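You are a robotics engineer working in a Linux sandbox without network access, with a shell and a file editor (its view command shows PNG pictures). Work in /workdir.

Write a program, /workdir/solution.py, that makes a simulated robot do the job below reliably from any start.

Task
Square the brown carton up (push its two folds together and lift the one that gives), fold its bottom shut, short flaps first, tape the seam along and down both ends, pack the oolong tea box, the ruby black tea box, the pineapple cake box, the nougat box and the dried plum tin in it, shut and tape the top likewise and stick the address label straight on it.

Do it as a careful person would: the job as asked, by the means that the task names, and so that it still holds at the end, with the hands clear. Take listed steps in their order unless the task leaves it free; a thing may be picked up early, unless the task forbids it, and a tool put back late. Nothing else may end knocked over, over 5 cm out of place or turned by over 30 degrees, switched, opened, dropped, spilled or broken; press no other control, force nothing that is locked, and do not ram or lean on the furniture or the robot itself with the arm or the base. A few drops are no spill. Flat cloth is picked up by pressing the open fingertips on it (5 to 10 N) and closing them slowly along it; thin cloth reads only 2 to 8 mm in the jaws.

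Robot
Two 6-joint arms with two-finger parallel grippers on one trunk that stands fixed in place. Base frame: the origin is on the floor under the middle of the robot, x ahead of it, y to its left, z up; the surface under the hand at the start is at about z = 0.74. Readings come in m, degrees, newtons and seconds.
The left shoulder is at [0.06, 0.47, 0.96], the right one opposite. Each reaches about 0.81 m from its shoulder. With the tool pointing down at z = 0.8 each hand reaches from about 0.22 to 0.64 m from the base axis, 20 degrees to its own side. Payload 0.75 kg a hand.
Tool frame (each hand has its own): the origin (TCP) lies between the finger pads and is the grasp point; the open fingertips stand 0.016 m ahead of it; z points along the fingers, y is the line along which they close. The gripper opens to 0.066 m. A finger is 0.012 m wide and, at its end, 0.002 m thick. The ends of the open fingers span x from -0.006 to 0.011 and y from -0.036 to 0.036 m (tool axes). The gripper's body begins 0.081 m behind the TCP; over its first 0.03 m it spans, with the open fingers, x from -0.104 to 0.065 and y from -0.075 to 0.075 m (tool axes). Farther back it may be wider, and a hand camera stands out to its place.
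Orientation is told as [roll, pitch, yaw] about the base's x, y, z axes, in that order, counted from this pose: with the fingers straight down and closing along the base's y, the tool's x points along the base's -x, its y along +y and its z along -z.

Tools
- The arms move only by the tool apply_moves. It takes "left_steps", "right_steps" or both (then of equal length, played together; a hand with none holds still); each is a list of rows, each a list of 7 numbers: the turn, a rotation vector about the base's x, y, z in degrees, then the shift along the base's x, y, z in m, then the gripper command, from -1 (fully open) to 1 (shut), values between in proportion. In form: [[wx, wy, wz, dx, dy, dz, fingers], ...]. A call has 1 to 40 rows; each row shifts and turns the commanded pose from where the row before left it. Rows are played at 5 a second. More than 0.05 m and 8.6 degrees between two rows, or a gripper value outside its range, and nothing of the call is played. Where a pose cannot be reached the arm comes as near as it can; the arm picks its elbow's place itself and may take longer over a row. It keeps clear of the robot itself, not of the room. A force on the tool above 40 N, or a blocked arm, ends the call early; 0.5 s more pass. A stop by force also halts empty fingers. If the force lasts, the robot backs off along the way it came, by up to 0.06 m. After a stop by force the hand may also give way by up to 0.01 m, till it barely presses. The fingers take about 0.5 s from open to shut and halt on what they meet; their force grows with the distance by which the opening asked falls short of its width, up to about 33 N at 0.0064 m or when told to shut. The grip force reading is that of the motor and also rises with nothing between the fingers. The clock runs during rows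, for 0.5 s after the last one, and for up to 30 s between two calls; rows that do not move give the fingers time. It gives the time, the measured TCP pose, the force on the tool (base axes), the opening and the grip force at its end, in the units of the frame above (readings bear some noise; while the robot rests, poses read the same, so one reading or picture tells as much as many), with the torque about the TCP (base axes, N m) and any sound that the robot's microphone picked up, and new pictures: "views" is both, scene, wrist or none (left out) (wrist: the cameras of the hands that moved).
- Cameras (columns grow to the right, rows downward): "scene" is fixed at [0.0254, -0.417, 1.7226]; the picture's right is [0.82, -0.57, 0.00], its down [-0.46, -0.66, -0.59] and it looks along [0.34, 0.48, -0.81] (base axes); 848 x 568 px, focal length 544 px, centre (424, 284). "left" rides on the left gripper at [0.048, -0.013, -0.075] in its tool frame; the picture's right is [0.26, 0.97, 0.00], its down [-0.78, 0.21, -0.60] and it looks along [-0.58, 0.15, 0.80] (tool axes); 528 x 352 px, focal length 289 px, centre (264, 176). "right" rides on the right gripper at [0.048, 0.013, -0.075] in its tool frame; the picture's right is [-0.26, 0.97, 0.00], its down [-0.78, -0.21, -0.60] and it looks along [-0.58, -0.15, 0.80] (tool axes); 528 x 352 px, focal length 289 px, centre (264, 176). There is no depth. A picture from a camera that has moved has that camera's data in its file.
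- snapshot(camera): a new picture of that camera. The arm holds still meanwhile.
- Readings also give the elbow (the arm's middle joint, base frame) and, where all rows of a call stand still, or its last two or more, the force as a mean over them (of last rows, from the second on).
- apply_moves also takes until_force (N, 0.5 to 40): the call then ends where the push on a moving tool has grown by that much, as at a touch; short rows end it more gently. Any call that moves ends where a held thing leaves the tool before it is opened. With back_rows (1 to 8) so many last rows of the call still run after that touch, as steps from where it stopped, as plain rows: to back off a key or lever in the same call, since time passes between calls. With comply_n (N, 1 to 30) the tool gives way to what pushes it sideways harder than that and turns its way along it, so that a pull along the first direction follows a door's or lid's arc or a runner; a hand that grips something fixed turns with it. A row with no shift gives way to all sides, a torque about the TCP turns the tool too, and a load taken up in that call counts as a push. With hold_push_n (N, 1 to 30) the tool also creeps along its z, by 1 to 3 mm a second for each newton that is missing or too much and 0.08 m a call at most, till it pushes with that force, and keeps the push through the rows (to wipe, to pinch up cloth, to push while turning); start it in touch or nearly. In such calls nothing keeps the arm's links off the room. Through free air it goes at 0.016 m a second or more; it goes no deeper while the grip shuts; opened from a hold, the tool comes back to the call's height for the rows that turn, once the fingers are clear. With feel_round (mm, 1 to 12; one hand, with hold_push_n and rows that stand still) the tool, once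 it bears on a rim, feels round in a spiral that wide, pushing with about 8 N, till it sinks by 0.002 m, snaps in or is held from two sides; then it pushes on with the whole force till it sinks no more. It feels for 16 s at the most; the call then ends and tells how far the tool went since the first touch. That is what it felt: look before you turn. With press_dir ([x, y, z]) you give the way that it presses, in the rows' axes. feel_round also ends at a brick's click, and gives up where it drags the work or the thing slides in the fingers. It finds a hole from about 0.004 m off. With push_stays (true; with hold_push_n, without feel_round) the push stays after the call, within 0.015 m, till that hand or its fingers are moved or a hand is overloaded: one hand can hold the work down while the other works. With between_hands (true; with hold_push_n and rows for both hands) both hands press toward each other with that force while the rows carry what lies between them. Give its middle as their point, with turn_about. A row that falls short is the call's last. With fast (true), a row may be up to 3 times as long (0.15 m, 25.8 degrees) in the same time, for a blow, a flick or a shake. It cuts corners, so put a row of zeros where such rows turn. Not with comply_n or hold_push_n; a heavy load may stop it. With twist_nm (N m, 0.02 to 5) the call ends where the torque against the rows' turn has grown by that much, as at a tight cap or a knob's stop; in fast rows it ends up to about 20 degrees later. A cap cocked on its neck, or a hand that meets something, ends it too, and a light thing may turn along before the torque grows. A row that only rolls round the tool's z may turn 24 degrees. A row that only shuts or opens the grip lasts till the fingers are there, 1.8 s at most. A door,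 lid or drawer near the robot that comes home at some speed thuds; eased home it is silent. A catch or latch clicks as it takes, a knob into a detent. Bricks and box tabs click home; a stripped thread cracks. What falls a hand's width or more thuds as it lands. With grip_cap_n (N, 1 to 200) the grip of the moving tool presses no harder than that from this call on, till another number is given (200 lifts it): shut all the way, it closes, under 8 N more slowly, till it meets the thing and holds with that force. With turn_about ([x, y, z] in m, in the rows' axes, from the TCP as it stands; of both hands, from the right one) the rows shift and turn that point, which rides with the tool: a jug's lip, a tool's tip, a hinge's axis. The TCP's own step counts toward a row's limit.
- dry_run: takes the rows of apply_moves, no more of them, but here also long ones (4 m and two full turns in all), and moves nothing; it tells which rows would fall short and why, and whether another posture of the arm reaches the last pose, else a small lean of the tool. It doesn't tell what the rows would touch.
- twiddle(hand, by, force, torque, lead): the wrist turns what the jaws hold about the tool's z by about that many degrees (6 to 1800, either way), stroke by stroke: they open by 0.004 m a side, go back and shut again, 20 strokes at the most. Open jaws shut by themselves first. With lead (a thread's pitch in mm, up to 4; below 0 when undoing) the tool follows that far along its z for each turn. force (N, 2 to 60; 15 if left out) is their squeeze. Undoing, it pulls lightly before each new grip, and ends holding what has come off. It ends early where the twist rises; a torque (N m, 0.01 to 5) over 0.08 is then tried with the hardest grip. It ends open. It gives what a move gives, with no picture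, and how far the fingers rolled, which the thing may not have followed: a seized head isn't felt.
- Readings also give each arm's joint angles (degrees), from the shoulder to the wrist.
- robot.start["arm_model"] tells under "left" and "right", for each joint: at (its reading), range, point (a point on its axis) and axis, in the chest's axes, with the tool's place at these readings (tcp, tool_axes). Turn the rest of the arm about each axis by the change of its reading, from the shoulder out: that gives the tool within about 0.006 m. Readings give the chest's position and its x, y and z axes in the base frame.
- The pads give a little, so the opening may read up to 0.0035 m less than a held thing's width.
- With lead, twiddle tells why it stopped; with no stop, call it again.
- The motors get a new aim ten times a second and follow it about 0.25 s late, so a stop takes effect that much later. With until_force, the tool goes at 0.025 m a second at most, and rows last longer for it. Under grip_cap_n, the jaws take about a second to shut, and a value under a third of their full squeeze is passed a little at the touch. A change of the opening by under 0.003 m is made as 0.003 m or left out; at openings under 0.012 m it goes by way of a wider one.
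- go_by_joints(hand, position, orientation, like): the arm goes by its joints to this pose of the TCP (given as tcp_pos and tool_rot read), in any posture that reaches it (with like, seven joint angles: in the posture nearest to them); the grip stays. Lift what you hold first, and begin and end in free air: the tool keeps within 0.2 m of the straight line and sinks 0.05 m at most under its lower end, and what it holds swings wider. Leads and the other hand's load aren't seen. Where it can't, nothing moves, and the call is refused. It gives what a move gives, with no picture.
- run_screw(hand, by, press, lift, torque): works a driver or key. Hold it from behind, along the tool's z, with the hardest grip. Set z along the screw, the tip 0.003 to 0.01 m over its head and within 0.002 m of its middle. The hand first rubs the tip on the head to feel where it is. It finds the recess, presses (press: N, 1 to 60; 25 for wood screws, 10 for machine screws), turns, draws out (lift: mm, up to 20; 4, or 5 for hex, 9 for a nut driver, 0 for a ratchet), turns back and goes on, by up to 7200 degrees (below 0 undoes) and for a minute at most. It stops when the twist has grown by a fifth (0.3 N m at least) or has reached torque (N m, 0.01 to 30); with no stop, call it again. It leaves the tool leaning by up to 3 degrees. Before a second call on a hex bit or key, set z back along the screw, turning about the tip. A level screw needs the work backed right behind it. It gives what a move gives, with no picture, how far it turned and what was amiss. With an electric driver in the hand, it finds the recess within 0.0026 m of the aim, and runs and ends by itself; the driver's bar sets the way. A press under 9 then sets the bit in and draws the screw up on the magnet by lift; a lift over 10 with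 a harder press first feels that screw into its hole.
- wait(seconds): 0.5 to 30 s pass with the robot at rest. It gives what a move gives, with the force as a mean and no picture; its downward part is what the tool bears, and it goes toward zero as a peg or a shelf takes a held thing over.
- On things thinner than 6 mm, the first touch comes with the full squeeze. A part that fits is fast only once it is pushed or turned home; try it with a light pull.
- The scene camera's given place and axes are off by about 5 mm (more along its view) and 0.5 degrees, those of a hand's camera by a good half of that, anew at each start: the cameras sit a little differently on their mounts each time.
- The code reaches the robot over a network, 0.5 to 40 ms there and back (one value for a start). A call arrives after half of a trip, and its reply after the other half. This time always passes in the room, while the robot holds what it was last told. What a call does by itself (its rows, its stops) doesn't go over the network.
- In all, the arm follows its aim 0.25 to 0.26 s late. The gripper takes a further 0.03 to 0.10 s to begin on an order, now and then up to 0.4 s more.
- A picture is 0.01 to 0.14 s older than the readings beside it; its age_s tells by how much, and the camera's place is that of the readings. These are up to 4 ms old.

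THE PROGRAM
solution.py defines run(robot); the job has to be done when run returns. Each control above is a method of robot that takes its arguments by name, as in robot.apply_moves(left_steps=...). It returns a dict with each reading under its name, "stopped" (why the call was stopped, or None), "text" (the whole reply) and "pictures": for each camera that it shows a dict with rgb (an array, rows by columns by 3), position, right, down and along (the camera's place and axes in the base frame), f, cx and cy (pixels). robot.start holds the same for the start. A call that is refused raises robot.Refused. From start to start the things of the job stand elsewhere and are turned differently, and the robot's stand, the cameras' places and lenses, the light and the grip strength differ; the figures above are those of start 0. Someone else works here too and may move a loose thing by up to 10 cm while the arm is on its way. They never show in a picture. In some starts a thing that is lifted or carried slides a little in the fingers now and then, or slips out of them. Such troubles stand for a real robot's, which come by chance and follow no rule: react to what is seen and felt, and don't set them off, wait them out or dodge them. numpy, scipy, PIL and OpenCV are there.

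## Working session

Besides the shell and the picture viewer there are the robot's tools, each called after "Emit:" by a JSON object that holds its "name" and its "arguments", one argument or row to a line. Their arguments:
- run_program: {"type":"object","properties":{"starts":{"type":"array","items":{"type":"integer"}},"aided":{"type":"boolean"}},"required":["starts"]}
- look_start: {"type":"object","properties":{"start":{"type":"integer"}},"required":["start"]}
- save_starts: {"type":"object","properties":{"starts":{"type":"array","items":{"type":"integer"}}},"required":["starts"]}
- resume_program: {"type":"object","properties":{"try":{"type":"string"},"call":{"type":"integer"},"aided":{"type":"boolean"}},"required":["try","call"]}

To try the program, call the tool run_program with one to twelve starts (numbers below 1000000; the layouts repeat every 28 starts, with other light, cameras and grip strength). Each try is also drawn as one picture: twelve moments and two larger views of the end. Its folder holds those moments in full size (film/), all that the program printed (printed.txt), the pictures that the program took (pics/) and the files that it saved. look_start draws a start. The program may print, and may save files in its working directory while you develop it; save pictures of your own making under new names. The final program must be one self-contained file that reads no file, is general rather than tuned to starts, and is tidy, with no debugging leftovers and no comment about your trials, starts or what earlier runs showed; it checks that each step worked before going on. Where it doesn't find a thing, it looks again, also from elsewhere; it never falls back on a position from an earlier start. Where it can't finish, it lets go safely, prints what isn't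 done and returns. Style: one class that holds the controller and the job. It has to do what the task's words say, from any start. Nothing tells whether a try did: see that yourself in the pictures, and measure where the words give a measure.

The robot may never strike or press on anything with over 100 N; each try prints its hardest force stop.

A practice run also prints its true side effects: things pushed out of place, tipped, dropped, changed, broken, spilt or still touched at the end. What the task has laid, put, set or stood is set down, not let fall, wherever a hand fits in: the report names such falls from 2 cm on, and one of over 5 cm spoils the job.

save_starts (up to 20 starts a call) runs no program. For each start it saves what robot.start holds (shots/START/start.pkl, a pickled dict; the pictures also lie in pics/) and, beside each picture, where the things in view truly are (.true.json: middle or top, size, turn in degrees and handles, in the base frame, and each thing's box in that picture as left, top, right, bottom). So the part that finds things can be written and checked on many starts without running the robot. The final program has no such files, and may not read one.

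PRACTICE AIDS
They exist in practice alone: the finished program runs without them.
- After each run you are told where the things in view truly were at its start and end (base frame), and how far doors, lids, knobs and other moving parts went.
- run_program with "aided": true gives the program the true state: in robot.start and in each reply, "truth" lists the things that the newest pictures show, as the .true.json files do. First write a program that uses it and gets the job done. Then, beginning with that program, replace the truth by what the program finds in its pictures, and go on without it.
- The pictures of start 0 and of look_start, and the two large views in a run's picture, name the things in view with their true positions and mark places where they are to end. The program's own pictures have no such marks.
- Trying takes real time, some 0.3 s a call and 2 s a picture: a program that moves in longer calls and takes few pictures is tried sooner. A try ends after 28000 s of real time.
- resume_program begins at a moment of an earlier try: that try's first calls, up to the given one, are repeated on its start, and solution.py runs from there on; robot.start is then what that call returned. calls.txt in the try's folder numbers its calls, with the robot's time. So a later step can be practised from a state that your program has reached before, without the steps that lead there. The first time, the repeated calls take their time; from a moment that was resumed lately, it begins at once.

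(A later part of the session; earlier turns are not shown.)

View /workdir/v/m.png

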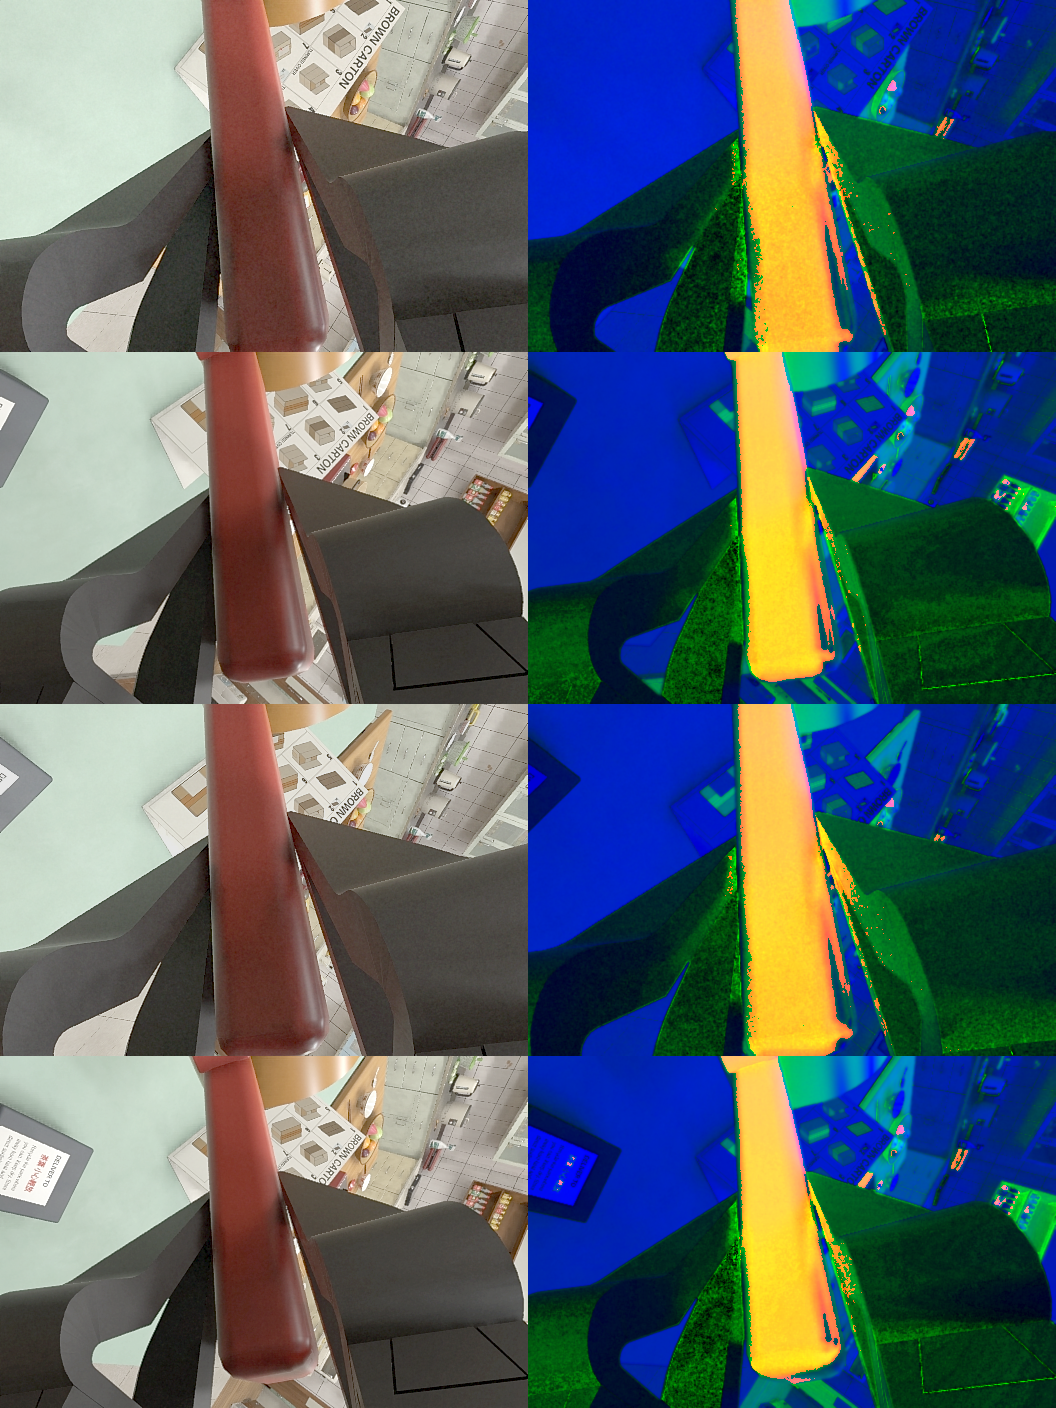

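```bash
cd /workdir && ls && wc -l src/*.py dev/*.py && cat build.sh && cat src/a_head.py
```

```text
build.sh
crop.py
dev
last.sh
mont.py
pics
runs
shots
show.sh
solution.py
src
start0
v
   244 src/a_head.py
    97 src/b_vision.py
   214 src/b_wfit.py
   258 src/c_ctl.py
   184 src/d_square.py
   247 src/e_fold.py
   178 src/f_pack.py
  1422 dev/built.py
    11 dev/cal.py
     8 dev/calls.py
    28 dev/colors.py
   108 dev/dev.py
    20 dev/draw.py
     9 dev/drv_main.py
    50 dev/errfit.py
    41 dev/fake.py
    14 dev/grip_view.py
    20 dev/gtest.py
   223 dev/lib.py
    18 dev/rect.py
    77 dev/run.py
    79 dev/sfm.py
    87 dev/sim.py
   166 dev/steps.py
     4 dev/sub.py
    21 dev/t_turn.py
    39 dev/tour.py
     7 dev/truth.py
     7 dev/vf.py
  3881 total
#!/bin/bash
cd /workdir; cat $(ls src/*.py | sort) > dev/built.py
"""Erects a flat carton, tapes its bottom, packs it, tapes its top and labels it."""
import contextlib
import itertools
import re

import cv2
import numpy as np
from scipy import sparse
from scipy.optimize import least_squares
from scipy.spatial.transform import Rotation

HANDS = ("left", "right")
SIDE = {"left": 1, "right": -1}
X, Y, Z = np.eye(3)
TABLE = 0.74

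# Arm: link lengths, joint ranges, and the lag of its soft joints (degrees).
UPPER_ARM = np.array([0.06, 0.0, 0.3])
FOREARM = 0.3
HAND = 0.1998
STRETCH = 0.597
LOW = np.array([-175.0, -104, 2, -175, -105, -175])
HIGH = np.array([175.0, 70, 178, 175, 126, 175])
FRICTION = np.array([0.22, 0.43, 0.50, 0.32, 0.25, 0.27])
FRICTION_PER_NM = np.array([0, 0.085, 0, 0, 0, 0])
SAG_PER_NM = np.array([0, 0.17, 0.09, 0.53, 0.47, 0])
YIELD_PER_NM = np.array([0.36, 0.36, 0.36, 0.8, 0.8, 0.8])
OPEN = 0.066

# Postures of the left arm (mirrored for the right one) that show each joint's error to its camera.
SURVEY = np.array([(15, -30, 145, -105, 45, -95), (-50, 5, 60, -20, 85, -70), (25, 15, 115, -75, 110, -5),
                   (-55, -35, 145, 35, 25, -30), (20, 5, 140, -90, 105, 40), (-55, 5, 65, 30, 105, 55),
                   (25, 10, 110, -60, 90, 85), (-55, 0, 50, 30, 85, 145), (-50, -40, 140, 95, 45, 40),
                   (-45, 15, 55, -10, 80, -80)], float)
# How far the cameras' mounts (left, right, scene: degrees, m) and the joints' zeros (degrees) may be off.
SPREAD = np.r_[np.repeat([0.25, 0.003, 0.25, 0.003, 0.5, 0.006], 3), [1.2, 0.4, 0.5, 2.5, 1.5, 1.8] * 2]
REST = np.array([-5, -25, 115, 0, 90, -5], float)
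MIRROR = np.array([-1, 1, 1, -1, 1, -1])

# Carton: half its inner length and width, its card, and the heights of its walls and flaps.
HALF_LENGTH, HALF_WIDTH, CARD, WALL, FLAP, LEG = 0.11, 0.075, 0.0035, 0.101, 0.075, 0.0755
FLAT = 2.0
END = HALF_LENGTH + CARD

# Tape gun, in its own frame: where its handle is held, and its nose on the table. Its roller's radius.
GRIP, NOSE, ROLLER = np.array([-0.2246, 0.0323, 0]), np.array([0.008, 0, -0.029]), 0.012
# How far it can tilt between the jaws (degrees), and how deep the roller is aimed into the card beyond that.
PLAY, PRESS = 6.5, 0.016
# How far the laden wrist lets the roller stray sideways, per degree of the gun's slope.
FLEX = 0.0003

# The colour of the table, by which each camera is balanced.
TABLE_COLOUR = np.array([163, 190, 167])
# Ranges of hue, saturation and brightness.
COLOURS = {"card": (20, 43, 0.24, 0.7, 0.14, 1), "red": (-12, 13, 0.4, 1, 0.14, 1), "pink": (-50, 6, 0.14, 0.38, 0.35, 1),
           "green": (75, 175, 0.2, 1, 0.2, 0.56), "yellow": (35, 62, 0.55, 1, 0.25, 1), "blue": (200, 245, 0.25, 1, 0.2, 1),
           "scarlet": (-12, 13, 0.28, 1, 0.14, 1), "amber": (13, 43, 0.2, 1, 0.14, 1),
           "white": (0, 360, 0, 0.09, 0.58, 1), "table": (80, 185, 0.085, 0.28, 0.4, 1)}
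# The goods: colour, length, width, height, and place in the carton.
GOODS = {"oolong tea box": ("green", (0.09, 0.052, 0.038), (0.043, -0.056)),
         "ruby black tea box": ("red", (0.09, 0.052, 0.038), (0.043, 0.054)),
         "pineapple cake box": ("yellow", (0.068, 0.052, 0.034), (-0.042, -0.07)),
         "nougat box": ("pink", (0.068, 0.052, 0.034), (-0.042, 0.006)),
         "dried plum tin": ("blue", (0.055, 0.055, 0.038), (-0.04, 0.075))}
BOARD = TABLE + 0.007


class Trouble(Exception):
    """A step did not work out."""


def vec(*values):
    return np.array(values, float)


def unit(v):
    v = np.asarray(v, float)
    return v / np.linalg.norm(v, axis=-1, keepdims=True)


def sin(degrees):
    return np.sin(np.radians(degrees))


def cos(degrees):
    return np.cos(np.radians(degrees))


def wrap(degrees, period=360):
    return (degrees + period / 2) % period - period / 2


def pose(position=(0, 0, 0), axes=None):
    T = np.eye(4)
    T[:3, 3] = position
    if axes is not None:
        T[:3, :3] = axes
    return T


def shift(x=0.0, y=0.0, z=0.0):
    return pose((x, y, z))


def turn(axis, degrees):
    x, y, z = axis
    K = np.array([[0, -z, y], [z, 0, -x], [-y, x, 0]])
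    return pose(axes=np.eye(3) + sin(degrees) * K + (1 - cos(degrees)) * K @ K)


def turn_about(point, axis, degrees):
    return pose(point) @ turn(axis, degrees) @ pose(-np.asarray(point))


def inverse(T):
    return pose(-T[:3, :3].T @ T[:3, 3], T[:3, :3].T)


def apply(T, points):
    return np.asarray(points, float) @ T[:3, :3].T + T[:3, 3]


def yaw_of(T):
    return np.degrees(np.arctan2(T[1, 0], T[0, 0]))


def difference(A, B):
    """Turn (rotation vector, degrees) and shift that lead from pose A to pose B."""
    rotation = Rotation.from_matrix(B[:3, :3] @ A[:3, :3].T).as_rotvec(degrees=True)
    return np.r_[rotation, B[:3, 3] - A[:3, 3]]


def advanced(A, step):
    return pose(A[:3, 3] + step[3:], Rotation.from_rotvec(step[:3], degrees=True).as_matrix() @ A[:3, :3])


def tool(point, along, camera, depth=0.0):
    """Hand pose with the fingers pointing `along`, the camera's side toward `camera`,
    and the point `depth` ahead of the TCP at `point`."""
    z = unit(along)
    y = unit(np.cross(z, camera))
    return pose(np.asarray(point) - depth * z, np.column_stack([np.cross(y, z), y, z]))


def tip(point, along, camera, press=None):
    """Hand pose with the fingers' end at `point`, or with its leading edge there when moving along `press`."""
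    T = tool(point, along, camera, 0.016) @ shift(x=-0.0025)
    return T if press is None else pose(-0.0085 * abs(T[:3, 0] @ press) * press) @ T


def bearing(azimuth, pitch):
    """The direction at this azimuth, pitched down."""
    return vec(cos(azimuth) * cos(pitch), sin(azimuth) * cos(pitch), -sin(pitch))


DOWN = tool((0, 0, 0), -Z, -X)


def links(hand, q):
    """TCP pose, and each joint's axis and a point on it."""
    shoulder = shift(0.06, 0.47 * SIDE[hand], 0.96) @ turn(Z, q[0])
    elbow = shoulder @ turn(Y, q[1]) @ pose(UPPER_ARM) @ turn(Y, q[2])
    wrist = elbow @ shift(z=FOREARM) @ turn(Z, q[3])
    tcp = wrist @ turn(Y, q[4]) @ turn(Z, q[5]) @ shift(z=HAND)
    axes = np.array([Z, shoulder[:3, 1], shoulder[:3, 1], elbow[:3, 2], wrist[:3, 1], tcp[:3, 2]])
    return tcp, axes, np.array([T[:3, 3] for T in (shoulder, shoulder, elbow, wrist, wrist, wrist)])


def forward(hand, q):
    return links(hand, q)[0]


def mirrored(hand, q):
    """The hand's joint angles that match these of the left one."""
    return q if hand == "left" else q * MIRROR


def postures(hand, T):
    """The two wrist postures for a TCP pose, and how much nearer it is than full stretch."""
    w = T[:3, 3] - HAND * T[:3, 2] - (0.06, 0.47 * SIDE[hand], 0.96)
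    upper = np.linalg.norm(UPPER_ARM)
    crank = np.degrees(np.arctan2(UPPER_ARM[0], UPPER_ARM[2]))
    bend = np.degrees(np.arccos(np.clip((w @ w - upper ** 2 - FOREARM ** 2) / (2 * upper * FOREARM), -1, 1)))
    lift = np.degrees(np.arctan2(np.hypot(w[0], w[1]), w[2])
                      - np.arctan2(FOREARM * sin(bend), upper + FOREARM * cos(bend)))
    arm = [np.degrees(np.arctan2(w[1], w[0])), lift - crank, bend + crank]
    M = inverse(turn(Z, arm[0]) @ turn(Y, lift + bend)) @ T
    a, b, c = np.degrees([np.arctan2(M[1, 2], M[0, 2]), np.arccos(np.clip(M[2, 2], -1, 1)),
                          np.arctan2(M[2, 1], -M[2, 0])])
    return [vec(*arm, a, b, c), vec(*arm, wrap(a + 180), -b, wrap(c + 180))], STRETCH - np.linalg.norm(w)


def follow(hand, q, path):
    """Joint angles along closely spaced poses, and the least room that the joints keep (degrees)."""
    angles, room = [], 90.0
    for T in path:
        options, slack = postures(hand, T)
        q = min((q + wrap(o - q) for o in options), key=lambda o: np.abs(o - q).sum())
        room = min(room, (q - LOW).min(), (HIGH - q).min(), slack * 1000)
        angles.append(q)
    return angles, room


def subdivide(start, goals, step=0.02, angle=5.0):
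    path = []
    for goal in goals:
        d = difference(start, goal)
        n = int(max(np.linalg.norm(d[:3]) / angle, np.linalg.norm(d[3:]) / step)) + 1
        path += [advanced(start, d * k / n) for k in range(1, n + 1)]
        start = goal
    return path


def over_ledge(T):
    """How far (mm) the hand and its wrist keep from the ledge that carries the arms."""
    ends, wrist = apply(T, [(0, 0.075, -0.088), (0, -0.075, -0.088)])[:, ::2], apply(T, -HAND * Z)[::2]
    return 1000 * min((ends - (0.19, 0.832)).max(1).min(), np.linalg.norm(np.maximum(wrist - (0.14, 0.8), 0)) - 0.072)


def room_along(hand, q, path):
    """The least room along a path from the angles q. A straight wrist and the ledge count as limits, too."""
    path = subdivide(forward(hand, q), path)
    angles, room = follow(hand, q, path)
    return min(room, np.abs(np.array(angles)[:, 4]).min() - 6, *map(over_ledge, path))


def best_posture(hand, path):
    """The posture at the path's first pose that keeps the most room along the path, and that room."""
    return max(((q, room_along(hand, q, path)) for q in postures(hand, path[0])[0]), key=lambda pair: pair[1])


def easiest(hand, options, path_for):
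    """The first of the options whose path leaves the arm ample room, or else the one that leaves the most."""
    return max(options, key=lambda option: min(best_posture(hand, path_for(option))[1], 12))


def gravity_torques(hand, q):
    tcp, axes, points = links(hand, q)
    masses = [(1, (points[1] + points[2]) / 2, 0.8), (2, (points[2] + points[3]) / 2, 0.8),
              (4, apply(tcp, (0, 0, -0.16)), 0.4), (5, apply(tcp, (-0.012, 0, -0.105)), 0.6)]
    return sum((np.cross(at - points, -9.8 * kg * Z) * axes).sum(1) * (np.arange(6) <= last)
               for last, at, kg in masses)
```

```bash
cd /workdir && cat src/b_vision.py src/b_wfit.py
```

```text
# ---------------------------------------------------------------------- cameras
# A view is a dict: rgb, pose (camera to base), f and centre (pixels).


def camera_pose(picture):
    axes = np.column_stack([picture["right"], picture["down"], picture["along"]])
    return pose(picture["position"], Rotation.from_matrix(axes).as_matrix())


def project(view, points):
    """Pixels of points, and their depth."""
    local = apply(inverse(view["pose"]), points)
    return view["centre"] + view["f"] * local[..., :2] / np.maximum(local[..., 2:], 0.01), local[..., 2]


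def sight(view, pixels):
    """Directions in which pixels look."""
    flat = (np.asarray(pixels, float) - view["centre"]) / view["f"]
    return unit(np.concatenate([flat, np.ones_like(flat[..., :1])], -1) @ view["pose"][:3, :3].T)


def feature_tracks(views):
    """Features seen in three or more views: each sighting's view, feature and pixel."""
    sift, pixels, marks = cv2.SIFT_create(1500, contrastThreshold=0.02), [], []
    for view in views:
        lit = cv2.dilate(view["rgb"].max(2), np.ones((9, 9))) > 90
        keys, found = sift.detectAndCompute(cv2.cvtColor(view["rgb"], cv2.COLOR_RGB2GRAY), np.uint8(lit))
        pixels.append(np.array([key.pt for key in keys]) - 0.25)
        marks.append(np.sqrt(found / found.sum(1, keepdims=True)))
    first, pairs = np.cumsum([0] + [len(p) for p in pixels]), []
    for i, j in itertools.combinations(range(len(views)), 2):
        likeness = marks[i] @ marks[j].T
        a, b = np.arange(len(likeness)), likeness.argmax(1)
        second, best = np.partition(likeness, -2, 1)[:, -2:].T
        across = unit(np.cross(sight(views[i], pixels[i]), views[j]["pose"][:3, 3] - views[i]["pose"][:3, 3]))
        keep = ((likeness.argmax(0)[b] == a) & (1 - best < 0.6 * (1 - second))
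                & (np.abs((across * sight(views[j], pixels[j][b])).sum(1)) < 0.2)
                & (np.linalg.norm(pixels[i] - pixels[j][b], axis=1) > 6))
        a, b = a[keep], b[keep]
        if len(a) >= 12:
            flat = [(pixels[k][n] - views[k]["centre"]) / views[k]["f"] for k, n in ((i, a), (j, b))]
            agree = cv2.findEssentialMat(*flat, np.eye(3), cv2.RANSAC, 0.999, 0.0035)[1]
            if agree is not None and agree.sum() >= 12:
                pairs.append(np.c_[first[i] + a, first[j] + b][agree.ravel() > 0])
    if not pairs:
        raise Trouble("the cameras find nothing to calibrate on")
    pairs = np.concatenate(pairs)
    graph = sparse.coo_matrix((np.ones(len(pairs)), tuple(pairs.T)), shape=(first[-1], first[-1]))
    feature = sparse.csgraph.connected_components(graph, directed=False)[1]
    keep = np.bincount(feature)[feature] >= 3
    seen_in = np.repeat(np.arange(len(views)), np.diff(first))
    return seen_in[keep], np.unique(feature[keep], return_inverse=True)[1], np.concatenate(pixels)[keep]


def bundle(views, cameras, spread):
    """Bundle adjustment of the errors (zero, give or take `spread`) that `cameras` turns into the views' poses.
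    Returns them with their covariance."""
    seen_in, feature, pixels = feature_tracks(views)
    f = np.array([view["f"] for view in views])[seen_in, None]
    flat = (pixels - np.array([view["centre"] for view in views])[seen_in]) / f
    n, errors = len(views), np.zeros(len(spread))
    per_feature = sparse.csr_matrix((np.ones(len(feature)), (feature, np.arange(len(feature)))))
    play = np.tile([0.08, 0.08, 0.08, 0.0006, 0.0006, 0.0006], n)
    wobble, poses = np.zeros(6 * n), cameras(errors)
    basis = np.array([np.concatenate([difference(a, b) for a, b in zip(poses, cameras(0.1 * step))])
                      for step in np.diag(spread)]).T / 0.1
    basis = np.c_[basis, np.diag(play)]
    for scale in (30, 30, 20, 15, 10, 7, 5, 3, 2, 1.5, 1, 1, 0.8, 0.8, 0.8, 0.8):
        poses = np.array([advanced(T, w) for T, w in zip(cameras(errors), wobble.reshape(n, 6))])[seen_in]
        axes, eyes = poses[:, :3, :3], poses[:, :3, 3]
        if scale == 30:
            rays = unit(np.einsum("nij,nj->ni", axes, np.c_[flat, np.ones(len(flat))]))
            off = np.eye(3) - rays[:, :, None] * rays[:, None, :]
            points = np.linalg.solve((per_feature @ off.reshape(-1, 9)).reshape(-1, 3, 3) + 1e-6 * np.eye(3),
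                                     (per_feature @ np.einsum("nij,nj->ni", off, eyes))[..., None])[..., 0]
        offset = points[feature] - eyes
        local = np.einsum("nji,nj->ni", axes, offset)
        depth = np.maximum(local[:, 2:], 0.05)
        miss = (local[:, :2] / depth - flat) * f
        weight = (local[:, 2:] > 0.15) / scale / (1 + (miss ** 2).sum(1, keepdims=True) / scale ** 2)
        by_point = axes.transpose(0, 2, 1)[:, :2] - (local[:, :2] / depth)[:, :, None] * axes[:, None, :, 2]
        by_point *= (weight * f / depth)[:, :, None]
        by_view = np.zeros((len(feature), 2, n, 6))
        by_view[np.arange(len(feature)), :, seen_in] = np.dstack(
            [np.radians(np.cross(by_point, offset[:, None])), -by_point])
        rows = np.dstack([by_view.reshape(-1, 2, 6 * n), (weight * miss)[:, :, None]])
        mixed = (per_feature @ (by_point.transpose(0, 2, 1) @ rows).reshape(len(rows), -1)).reshape(len(points), 3, -1)
        own = (per_feature @ (by_point.transpose(0, 2, 1) @ by_point).reshape(-1, 9)).reshape(-1, 3, 3)
        solved = np.linalg.solve(own + np.eye(3) * (10 + 1e-5 * np.einsum("nii->n", own))[:, None, None], mixed)
        normal = np.tensordot(rows, rows, ((0, 1), (0, 1))) - np.tensordot(mixed, solved, ((0, 1), (0, 1)))
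        covariance = np.linalg.inv(basis.T @ normal[:-1, :-1] @ basis + np.eye(basis.shape[1]))
        step = -covariance @ (basis.T @ normal[:-1, -1] + np.r_[errors / spread, wobble / play])
        points -= solved @ np.r_[basis @ step, 1]
        errors, wobble = errors + spread * step[:len(spread)], wobble + play * step[len(spread):]
    return errors, covariance[:len(spread), :len(spread)] * np.outer(spread, spread)


def hsv_of(view):
    smooth = cv2.GaussianBlur(np.float32(view["rgb"]) / 255, (0, 0), 0.6)
    return cv2.split(cv2.cvtColor(smooth, cv2.COLOR_RGB2HSV))


def evidence(view, colours):
    """Per pixel: 1 for one of these colours, -1 for another, 0 where the dark robot may be in the way."""
    h, s, v = hsv_of(view)
    result = np.float32((v < 0.12) | (v < 0.42) & (s < 0.25)) - 1
    for name in colours:
        h0, h1, s0, s1, v0, v1 = COLOURS[name]
        result[((h - h0) % 360 <= h1 - h0) & (s >= s0) & (s <= s1) & (v >= v0) & (v <= v1)] = 1
    if colours[0] in ("white", "table"):
        result[result == 0] = -0.6
    return result


def balance(views):
    """The gains that take the cast and the exposure out of a camera's pictures."""
    table = np.concatenate([view["rgb"][evidence(view, ["table"]) > 0] for view in views])
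    return TABLE_COLOUR / np.median(table, 0) if len(table) > 5000 else np.ones(3)


def balanced(rgb, gains):
    return np.uint8(np.clip(rgb * gains, 0, 255 * min(gains.min(), 1)))


def outlines(view, parts):
    """Pixels of the convex parts' corners, and for each part the corners that make its outline."""
    pixels = np.float32(project(view, np.concatenate(parts))[0].clip(-3000, 3000))
    ends = np.cumsum([len(part) for part in parts])
    return pixels, [end - len(part) + cv2.convexHull(pixels[end - len(part):end], returnPoints=False)[:, 0]
                    for part, end in zip(parts, ends)]


def silhouette(view, parts, shrink=1):
    pixels, hulls = outlines(view, parts)
    mask = np.zeros(np.array(view["rgb"].shape[:2]) // shrink, np.uint8)
    for hull in hulls:
        cv2.fillConvexPoly(mask, np.int32(((pixels[hull] + 0.5) / shrink - 0.5) * 16), 1, cv2.LINE_8, 4)
    return mask


def sample(image, pixels):
    return cv2.remap(image, np.float32(pixels), None, cv2.INTER_LINEAR, borderValue=0)


def edge_misses(view, image, shapes, reach):
    """How far out the seen edge lies along the outline of shapes[0] (nan: none there), and how far out
    each further shape moves that outline. Hidden stretches are left out."""
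    pixels, hulls = outlines(view, shapes[0])
    a, b = np.concatenate(hulls), np.concatenate([np.roll(hull, -1) for hull in hulls])
    counts = np.int32(np.linalg.norm(pixels[b] - pixels[a], axis=1).clip(0, 600) / 4 + 0.5)
    t = np.concatenate([(np.arange(n) + 0.5) / max(n, 1) for n in counts])[:, None]
    a, b = np.repeat(a, counts), np.repeat(b, counts)
    if not len(a):
        return np.zeros(0), np.zeros((0, len(shapes) - 1))
    at, out = pixels[a] * (1 - t) + pixels[b] * t, unit(pixels[b] - pixels[a])[:, ::-1] * (1, -1)
    steps = np.arange(-reach - 2.5, reach + 2.6, 0.5)
    lines = at[:, None] + steps[:, None] * out[:, None]
    profile, model = sample(image, lines), sample(np.float32(silhouette(view, shapes[0])), lines)
    free = np.where(steps > 0, np.cumsum((model > 0.5) & (steps > 1.7), 1) == 0, True)
    rise = np.cumsum(profile * free, 1)
    step = 2 * rise[:, 5:-5] - rise[:, :-10] - rise[:, 10:]
    best = (step + 0.1 * rise[:, 5:-5] - 0.02 * np.abs(steps[5:-5])).argmax(1)
    n = np.arange(len(best))
    miss = steps[5 + best] + 0.25 * (rise[n, best + 10] - rise[n, best] + 1)
    miss[step[n, best] < 5.5] = np.nan
    middle = len(steps) // 2
    keep = free[:, middle + 5] & ((np.abs(profile[:, [middle - 5, middle + 5]]).min(1) > 0.5) | np.isfinite(miss))
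    moved = np.array([project(view, np.concatenate(shape))[0] - pixels for shape in shapes[1:]])
    return miss[keep], ((moved[:, a] * (1 - t) + moved[:, b] * t) * out).sum(2).T[keep]


def fit(views, colours, shape, guess, spread, search=True):
    """The values, about guess +- spread, with which the convex parts shape(values) best cover these colours.
    Also returns the share of the outline that lies on an edge, and the values' uncertainty."""
    guess, spread = np.array(guess, float), np.array(spread, float)
    images = [evidence(view, colours) for view in views]
    z = np.zeros(len(guess))
    if search:
        small = [cv2.resize(image, None, fx=0.25, fy=0.25, interpolation=cv2.INTER_AREA) for image in images]
        random, width = np.random.default_rng(0), np.full(len(z), 0.6)

        def cover(candidate):
            parts = shape(guess + spread * candidate)
            return sum((image + 0.5 * (image < 0) * -image)[silhouette(view, parts, 4) > 0].sum()
                       * (np.linalg.norm(parts[0][0] - view["pose"][:3, 3]) / view["f"])
                       for view, image in zip(views, small))

        best = z[None]
        for n in (400, 150, 100, 100):
            best = np.r_[best, best[random.integers(len(best), size=n)] + width * random.normal(size=(n, len(z)))]
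            best = best.clip(-1.3, 1.3)
            best = best[np.argsort([-cover(candidate) for candidate in best])[:6]]
            width = width * 0.45
        z = best[0]
    for reach in (14, 14, 10, 10, 7, 5, 4, 3, 3):
        shapes = [shape(guess + spread * (z + 0.01 * step)) for step in np.eye(len(z) + 1, len(z), -1)]
        miss, moves = map(np.concatenate, zip(*(edge_misses(*pair, shapes, reach) for pair in zip(views, images))))
        found = np.isfinite(miss)
        miss, moves = miss[found], moves[found] * 100
        step = np.zeros(len(z))
        for scale in (reach / 2, reach / 3, reach / 4):
            weight = 0.2 / scale / (1 + ((miss - moves @ step) / scale) ** 2) ** 2
            covariance = np.linalg.inv(moves.T * weight @ moves + np.eye(len(z)))
            step = covariance @ (moves.T * weight @ miss - z)
        z = z + step
    share = (np.abs(miss - moves @ step) < 1.5).sum() / (len(found) + 10)
    return guess + spread * z, share, spread * np.sqrt(np.diag(covariance))


def rim(length, width):
    """Points round a box's or, where length and width are the same, a tin's outline, and the way out at each."""
    if length == width:
        out = np.array([bearing(a, 0) for a in range(0, 360, 9)])
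        return out * length / 2, out
    out = np.repeat([X, Y, -X, -Y], 10, 0)
    return (out + np.tile(np.linspace(-0.9, 0.9, 10), 4)[:, None] * np.cross(Z, out)) * (length / 2, width / 2, 0), out


def match(views, colour, size, spread):
    """The x, y, turn and z, within the spread, of the foot of a printed box or tin: where its colour lies and its
    edges fall on the pictures' edges. One view tells no z. Also returns how well colour and edges agree."""
    outline, out = rim(*size[:2])
    top, random = size[2] * Z, np.random.default_rng(0)
    images = [(np.float32(evidence(view, [colour]) > 0), np.log(np.float32(view["rgb"]) + 40)) for view in views]

    def seen(view, image, places, points):
        flat = places[:, :1] + 1j * places[:, 1:2] + np.exp(1j * np.radians(places[:, 2:3])) * (points[:, 0] + 1j * points[:, 1])
        pixels = project(view, np.dstack([flat.real, flat.imag, places[:, 3:] + points[:, 2]]))[0]
        return cv2.remap(image, np.float32(pixels), None, cv2.INTER_LINEAR, borderMode=cv2.BORDER_REPLICATE)

    def scores(places, step):
        tint, edges = np.zeros((2, len(places)))
        for view, (own, light) in zip(views, images):
            eye = apply(inverse(placed(*places[0])), view["pose"][:3, 3])
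            facing, gap = ((eye - outline) * out).sum(1) > 0, max(step, 1.1 * np.linalg.norm(eye) / view["f"])
            inside = np.r_[0.85 * outline + top, 0.5 * outline[::2] + top, outline[facing] + top / 2]
            around = outline + 0.008 * out + ~facing[:, None] * top
            tint += seen(view, own, places, inside).mean(1) - seen(view, own, places, around).mean(1)
            line, way = np.r_[outline + top, outline[facing]], gap * np.r_[out, out[facing]]
            inner, outer = (seen(view, light, places, line + side * way) for side in (-1, 1))
            lit = np.minimum(inner.max(2), outer.max(2)) > np.log(80)
            edges += np.where(lit, np.tanh(np.linalg.norm(inner - outer, axis=2) / 0.45), 0.3).mean(1)
        return tint / len(views), edges / len(views)

    best = np.zeros((1, 4))
    for count, width, step, weight in ((8000, (*spread, 0), 0.004, 0), (4000, (0.018, 0.018, 20, 0), 0.0025, 1),
                                       (2000, (0.004, 0.004, 5, 0.005), 0.0015, 2), (800, (0.0015, 0.0015, 1.5, 0.002), 0.001, 2)):
        steps = width * random.uniform(-1, 1, (count, 4)) * (1, 1, 1, len(views) > 1)
        places = np.r_[best, best[random.integers(len(best), size=count)] + steps]
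        tint, edges = scores(places, step)
        order = np.argsort(-tint - weight * edges)
        best = places[order[:8]]
    return best[0], tint[order[0]], edges[order[0]]


# ---------------------------------------------------------------------- the things' shapes


def block(xs, ys, zs):
    return np.array(list(itertools.product(xs, ys, zs)), float)


def drum(x, y, radius, zs):
    return np.array([(x + radius * cos(a), y + radius * sin(a), z) for a in range(0, 360, 20) for z in zs])


def placed(x, y, yaw, z=0.0):
    return shift(x, y, z) @ turn(Z, yaw)


def corners(skew):
    """The carton's inner corners about its middle: the ends of the front, left, back and right wall."""
    x, y = HALF_WIDTH * sin(skew), HALF_WIDTH * cos(skew)
    return vec((-x, y - HALF_LENGTH, 0), (-x, y + HALF_LENGTH, 0), (x, HALF_LENGTH - y, 0), (x, -HALF_LENGTH - y, 0))


def carton(skew, upper, legs):
    """The standing carton about its foot. upper: its upper flaps' angles; legs: it stands on its lower flaps."""
    ring, top = corners(skew), (LEG if legs else 0.0) + WALL
    parts = []
    for a, b, angle in zip(ring, np.roll(ring, -1, 0), upper):
        along = unit(b - a)
        out = vec(-along[1], along[0], 0)
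        up, face = cos(angle) * Z - sin(angle) * out, cos(angle) * out + sin(angle) * Z
        parts.append(np.array([end + CARD * t * out + z * Z for end in (a, b) for t in (0, 1) for z in (0, top)]))
        parts.append(np.array([end + top * Z + CARD / 2 * out + r * up + CARD * t * face
                               for end in (a + 0.002 * along, b - 0.002 * along) for t in (-0.5, 0.5) for r in (0, FLAP)]))
    return parts


def lying(x, y, yaw, skew):
    """The frame of the carton's foot while it lies on its front wall, whose middle is at x, y."""
    return placed(x, y, yaw) @ shift(LEG + WALL / 2, -HALF_WIDTH * cos(skew),
                                     TABLE + CARD + HALF_WIDTH * sin(skew)) @ turn(Y, -90)


def moved(T, parts):
    return [apply(T, part) for part in parts]


def gun(T, roll=True):
    """The tape gun's red handle, and its amber roll or only that roll's red hub.
    Its frame: on the roller, x toward the nose, y toward the roll."""
    disc = drum(-0.1025, 0.0602, 0.0535, (-0.024, 0.024)) if roll else drum(-0.1025, 0.0602, 0.037, (0.024,))
    return moved(T, [block((-0.29, -0.1633), (0.022, 0.0426), (-0.0143, 0.0143)), disc])


def label(T):
    return moved(T, [block((-0.057, 0.057), (-0.038, 0.038), (0,))])
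```

```bash
cd /workdir && cat src/c_ctl.py
```

```text
class Job:
    """The controller and the job. Poses are true ones; the joints' zero errors are taken out here."""

    def __init__(self, robot):
        self.robot = robot
        self.reading = robot.start
        self.zero = {hand: np.zeros(6) for hand in HANDS}
        self.trim = {hand: np.zeros(6) for hand in HANDS}
        self.heading = {hand: np.zeros(6) for hand in HANDS}
        self.opening = {hand: OPEN for hand in HANDS}
        self.sent = {hand: self.read_pose(hand) for hand in HANDS}
        self.plan = {hand: self.joints(hand) for hand in HANDS}
        self.mount, self.gains, self.heard = {}, {}, []

    # ------------------------------------------------------------------ motion

    def call(self, name, **arguments):
        try:
            reply = getattr(self.robot, name)(**arguments)
        except self.robot.Refused as refusal:
            raise Trouble(str(refusal)) from refusal
        if "time_s" in reply:
            self.reading = reply
            self.heard += re.findall(r"\w+", "".join(re.findall(r"heard:(.*)", reply["text"])))
        return reply

    @staticmethod
    def joint_signs(hand):
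        return MIRROR if hand == "left" else np.ones(6)

    def read_pose(self, hand):
        rotation = Rotation.from_euler("xyz", self.reading[hand + "_tool_rot"], degrees=True)
        return pose(self.reading[hand + "_tcp_pos"], rotation.as_matrix() @ DOWN[:3, :3])

    def joints(self, hand):
        rough = np.delete(self.reading[hand + "_joint angles"], 2) * self.joint_signs(hand)
        fine = follow(hand, rough, [self.read_pose(hand)])[0][0]
        return (fine if np.abs(fine - rough).max() < 1 else rough) + self.zero[hand]

    def where(self, hand):
        return forward(hand, self.joints(hand))

    def aim(self, hand):
        return forward(hand, self.plan[hand])

    def width(self, hand):
        return self.reading[hand + "_gripper_width"]

    def command(self, hand, q, previous):
        """The pose to ask for so that the soft, rubbing joints come to rest at the angles q."""
        moving = np.abs(q - previous) > 0.01
        self.heading[hand] = np.where(moving, np.sign(q - previous), self.heading[hand])
        torque = gravity_torques(hand, q)
        lead = self.heading[hand] * (FRICTION + FRICTION_PER_NM * np.abs(torque)) - SAG_PER_NM * torque
        return forward(hand, q - self.zero[hand] + lead + self.trim[hand])

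    def pressing(self, hand, T, force):
        """The pose to go to so that the fingers' end, held back at T, presses with this force."""
        q = follow(hand, self.plan[hand], subdivide(self.aim(hand), [T]))[0][-1]
        _, axes, points = links(hand, q)
        return forward(hand, q + YIELD_PER_NM * (np.cross(axes, apply(T, 0.016 * Z) - points) @ force))

    def move(self, left=None, right=None, speed=0.12, spin=30.0, dwell=0, **options):
        """Takes the hands through their poses in step."""
        goals = {hand: [g] if isinstance(g, np.ndarray) else list(g)
                 for hand, g in zip(HANDS, (left, right)) if g is not None}
        paths = {hand: [self.aim(hand)] for hand in goals}
        for leg in range(max(map(len, goals.values()))):
            starts = {hand: path[-1] for hand, path in paths.items()}
            steps = {hand: difference(starts[hand], g[min(leg, len(g) - 1)]) for hand, g in goals.items()}
            seconds = max(max(np.linalg.norm(s[:3]) / spin, np.linalg.norm(s[3:]) / speed) for s in steps.values())
            n = int(5 * seconds) + 1
            for hand, path in paths.items():
                path += [advanced(starts[hand], steps[hand] * k / n) for k in range(1, n + 1)]
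        angles = {}
        for hand, path in paths.items():
            angles[hand], room = follow(hand, self.plan[hand], path[1:])
            if room < -3:
                raise Trouble(f"the {hand} hand cannot reach")
            angles[hand] += angles[hand][-1:] * dwell
        self.play(angles, **options)

    def play(self, angles, **options):
        """Plays joint angles as rows, splitting what is too long for one row."""
        marks = {hand: [(self.sent[hand], self.plan[hand])] for hand in angles}
        for row in zip(*angles.values()):
            row = {hand: (marks[hand][-1][1], q) for hand, q in zip(angles, row)}
            for part in np.linspace(0, 1, 2 + int(max(np.abs(b - a).max() for a, b in row.values()) / 12))[1:]:
                ends = {hand: a + part * (b - a) for hand, (a, b) in row.items()}
                starts = {hand: marks[hand][-1] for hand in row}
                steps = {hand: difference(starts[hand][0], self.command(hand, q, starts[hand][1]))
                         for hand, q in ends.items()}
                n = 1 + int(max(max(np.linalg.norm(s[:3]) / 8.4, np.linalg.norm(s[3:]) / 0.049) for s in steps.values()))
                for hand, q in ends.items():
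                    marks[hand] += [(advanced(starts[hand][0], steps[hand] * k / n), q) for k in range(1, n + 1)]
        for first in range(0, len(next(iter(marks.values()))) - 1, 40):
            parts = {hand: m[first:first + 41] for hand, m in marks.items()}
            rows = {hand + "_steps": [[*difference(a[0], b[0]).tolist(), 1 - 2 * self.opening[hand] / OPEN]
                                      for a, b in zip(part, part[1:])] for hand, part in parts.items()}
            reply = self.call("apply_moves", **rows, **options)
            short = [hand for hand in parts if f"{hand} hand out of reach" in reply["text"]]
            for hand, part in parts.items():
                self.sent[hand], self.plan[hand] = part[-1]
                if reply["stopped"] or hand in short or np.abs(self.joints(hand) - self.plan[hand]).max() > 40:
                    self.rejoin(hand, [mark[0] for mark in part], reply["stopped"] or "")
            if reply["stopped"] or short:
                raise Trouble(reply["stopped"] or f"the {short[0]} hand is out of reach")

    def rejoin(self, hand, commands, why):
        """After a call that ended early, takes up the pose that the robot now holds as its command."""
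        self.plan[hand] = self.joints(hand)
        self.sent[hand] = self.read_pose(hand)
        row = re.search(r"row (\d+)", why)
        if row and "row's line" in why:
            last = min(int(row.group(1)), len(commands) - 1)
            line = subdivide(commands[max(last - 3, 0)], commands[max(last - 2, 1):last + 1], 0.0005)
            self.sent[hand] = min(line, key=lambda T: np.linalg.norm(T[:3, 3] - self.sent[hand][:3, 3]))

    def settle(self, *hands, at=(0, 0, 0), within=0.002):
        """Trims the commands until this point of hands in free air rests where it is meant to."""
        for _ in range(3):
            off = [hand for hand in hands if np.linalg.norm(apply(self.where(hand), at) - apply(self.aim(hand), at)) > within]
            if not off:
                return
            for hand in off:
                error = np.clip(self.plan[hand] - self.joints(hand), -2, 2)
                lagging = (error * self.heading[hand] >= 0) | (np.abs(error) < 0.1)
                self.trim[hand] = self.trim[hand] + np.where(lagging, error, 0.5 * error)
                self.heading[hand] = np.where(lagging, self.heading[hand], np.sign(error))
            self.play({hand: [self.plan[hand]] for hand in off})

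    def jaws(self, left=None, right=None, **options):
        openings = {hand: o for hand, o in zip(HANDS, (left, right)) if o is not None}
        self.opening.update(openings)
        self.play({hand: [self.plan[hand]] * 3 for hand in openings}, **options)

    def swing(self, hand, q):
        """Goes by the joints to the angles q."""
        self.trim[hand] = np.zeros(6)
        goal = self.command(hand, q, self.plan[hand])
        euler = Rotation.from_matrix(goal[:3, :3] @ DOWN[:3, :3].T).as_euler("xyz", degrees=True)
        self.call("go_by_joints", hand=hand, position=goal[:3, 3].tolist(), orientation=euler.tolist(),
                  like=np.insert(q * self.joint_signs(hand), 2, 0).tolist())
        self.sent[hand], self.plan[hand] = goal, q

    def glide(self, left=None, right=None, **options):
        """Takes the arms evenly to these joint angles (the right arm's are given as the left one's mirror image)."""
        goals = {hand: mirrored(hand, q) for hand, q in zip(HANDS, (left, right)) if q is not None}
        n = 2 + int(max(np.abs(q - self.plan[hand]).max() for hand, q in goals.items()) / 8)
        self.play({hand: [*np.linspace(self.plan[hand], q, n)[1:], q, q] for hand, q in goals.items()}, **options)

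    def travel(self, left=None, right=None):
        """Takes the hands through free air to their paths' first poses, in postures that suit the rest."""
        straight = {}
        for hand, path in zip(HANDS, (left, right)):
            if path is not None:
                q, most = best_posture(hand, path)
                if room_along(hand, self.plan[hand], path) > min(6, most - 1):
                    straight[hand] = path[0]
                    continue
                try:
                    self.swing(hand, q)
                except Trouble:
                    self.swing(hand, mirrored(hand, REST))
                    self.swing(hand, q)
        if straight:
            self.move(**straight, speed=0.2, spin=38)

    def park(self, *hands):
        self.travel(**{hand: [forward(hand, mirrored(hand, REST))] for hand in hands})

    # ------------------------------------------------------------------ seeing

    def view(self, camera):
        picture = self.call("snapshot", camera=camera)["pictures"][camera]
        if camera not in self.mount:
            carrier = self.read_pose(camera) if camera in HANDS else pose()
            self.mount[camera] = inverse(carrier) @ camera_pose(picture)
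        view = dict(camera=camera, rgb=balanced(picture["rgb"], self.gains.get(camera, np.ones(3))), f=picture["f"],
                    pose=self.mount[camera], centre=vec(picture["cx"], picture["cy"]) - 0.5)
        if camera in HANDS:
            view.update(joints=self.joints(camera), pose=self.where(camera) @ self.mount[camera])
        return view

    def survey(self):
        self.glide(REST, REST)
        views = []
        for k in range(len(SURVEY)):
            self.glide(SURVEY[k], SURVEY[k ^ 1])
            views += [self.view(hand) for hand in HANDS]
        self.glide(REST, REST)
        return views + [self.view("scene")]

    def calibrate(self, views):
        """Finds the joints' zero errors and the cameras' true places from pictures of the room."""
        def unpack(errors):
            parts = errors.reshape(5, 6)
            return (dict(zip(HANDS, parts[3:])),
                    {name: advanced(self.mount[name], e) for name, e in zip((*HANDS, "scene"), parts)})

        def cameras(errors):
            zero, mount = unpack(errors)
            return [forward(v["camera"], v["joints"] + zero[v["camera"]]) @ mount[v["camera"]]
                    if "joints" in v else mount["scene"] for v in views]

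        errors, covariance = bundle(views, cameras, SPREAD)
        self.gains = {camera: balance([view for view in views if view["camera"] == camera]) for camera in self.mount}
        for view, T in zip(views, cameras(errors)):
            view.update(pose=T, rgb=balanced(view["rgb"], self.gains[view["camera"]]))
        self.zero, self.mount = unpack(errors)
        for hand in HANDS:
            self.plan[hand] = self.plan[hand] + self.zero[hand]

    def watching(self, hand, target, distance, pitch, swerve=0):
        """A pose from which the hand's camera sees the target clear of the fingers."""
        azimuth = np.degrees(np.arctan2(target[1] - 0.47 * SIDE[hand], target[0] - 0.06)) + swerve
        along, right = bearing(azimuth, pitch - 10), bearing(azimuth + 90, 0)
        camera = pose(target - distance * bearing(azimuth, pitch), np.column_stack([right, np.cross(along, right), along]))
        return camera @ inverse(self.mount[hand])

    def looks(self, target, hands=HANDS, distance=0.45):
        """Yields more and more views of the target, from ever new places. The right hand keeps out of the scene's view."""
        views = []
        for pitch, swerve, more in ((54, 0, 0), (64, 25, -0.03), (48, -25, 0.03)):
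            poses = {}
            for hand, back in itertools.product(hands, (2, 1, 0)):
                aside = swerve if hand == "left" else 25 - swerve
                path = [self.watching(hand, target, distance + more + 0.03 * back, pitch - 7 * back, aside)]
                if best_posture(hand, path)[1] > 3:
                    poses[hand] = path
            if poses:
                self.opening.update(dict.fromkeys(poses, OPEN))
                self.travel(**poses)
                self.jaws(**dict.fromkeys(poses, OPEN))
            views = views + [self.view(camera) for camera in (*poses, "scene")]
            yield views

    def locate(self, name, looks, colours, shape, guess, spread, within=0.003, least=0.5):
        """Fits the shape to views, taking further ones until it fits well and its first values are certain."""
        for views in looks:
            for widen in (1, 2.5):
                values, share, doubt = fit(views, colours, shape, guess, widen * np.array(spread))
                if share > least and doubt[:2].max() < within:
                    return values
        raise Trouble(f"the {name} is not to be seen")


    def approach(self, place, hovering, see):
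        """Hovers by a thing and looks again, until it lies where it was last seen. Returns its pose."""
        for _ in range(4):
            poses = hovering(place)
            self.move(**poses)
            self.settle(*poses)
            before, place = place, see([[self.view(camera) for camera in (*poses, "scene")]], place)
            if np.linalg.norm(difference(before, place)[3:]) < 0.008:
                return place
            self.move(**{hand: shift(z=0.03) @ T for hand, T in poses.items()})
        raise Trouble("the thing does not stay where it is seen")
```

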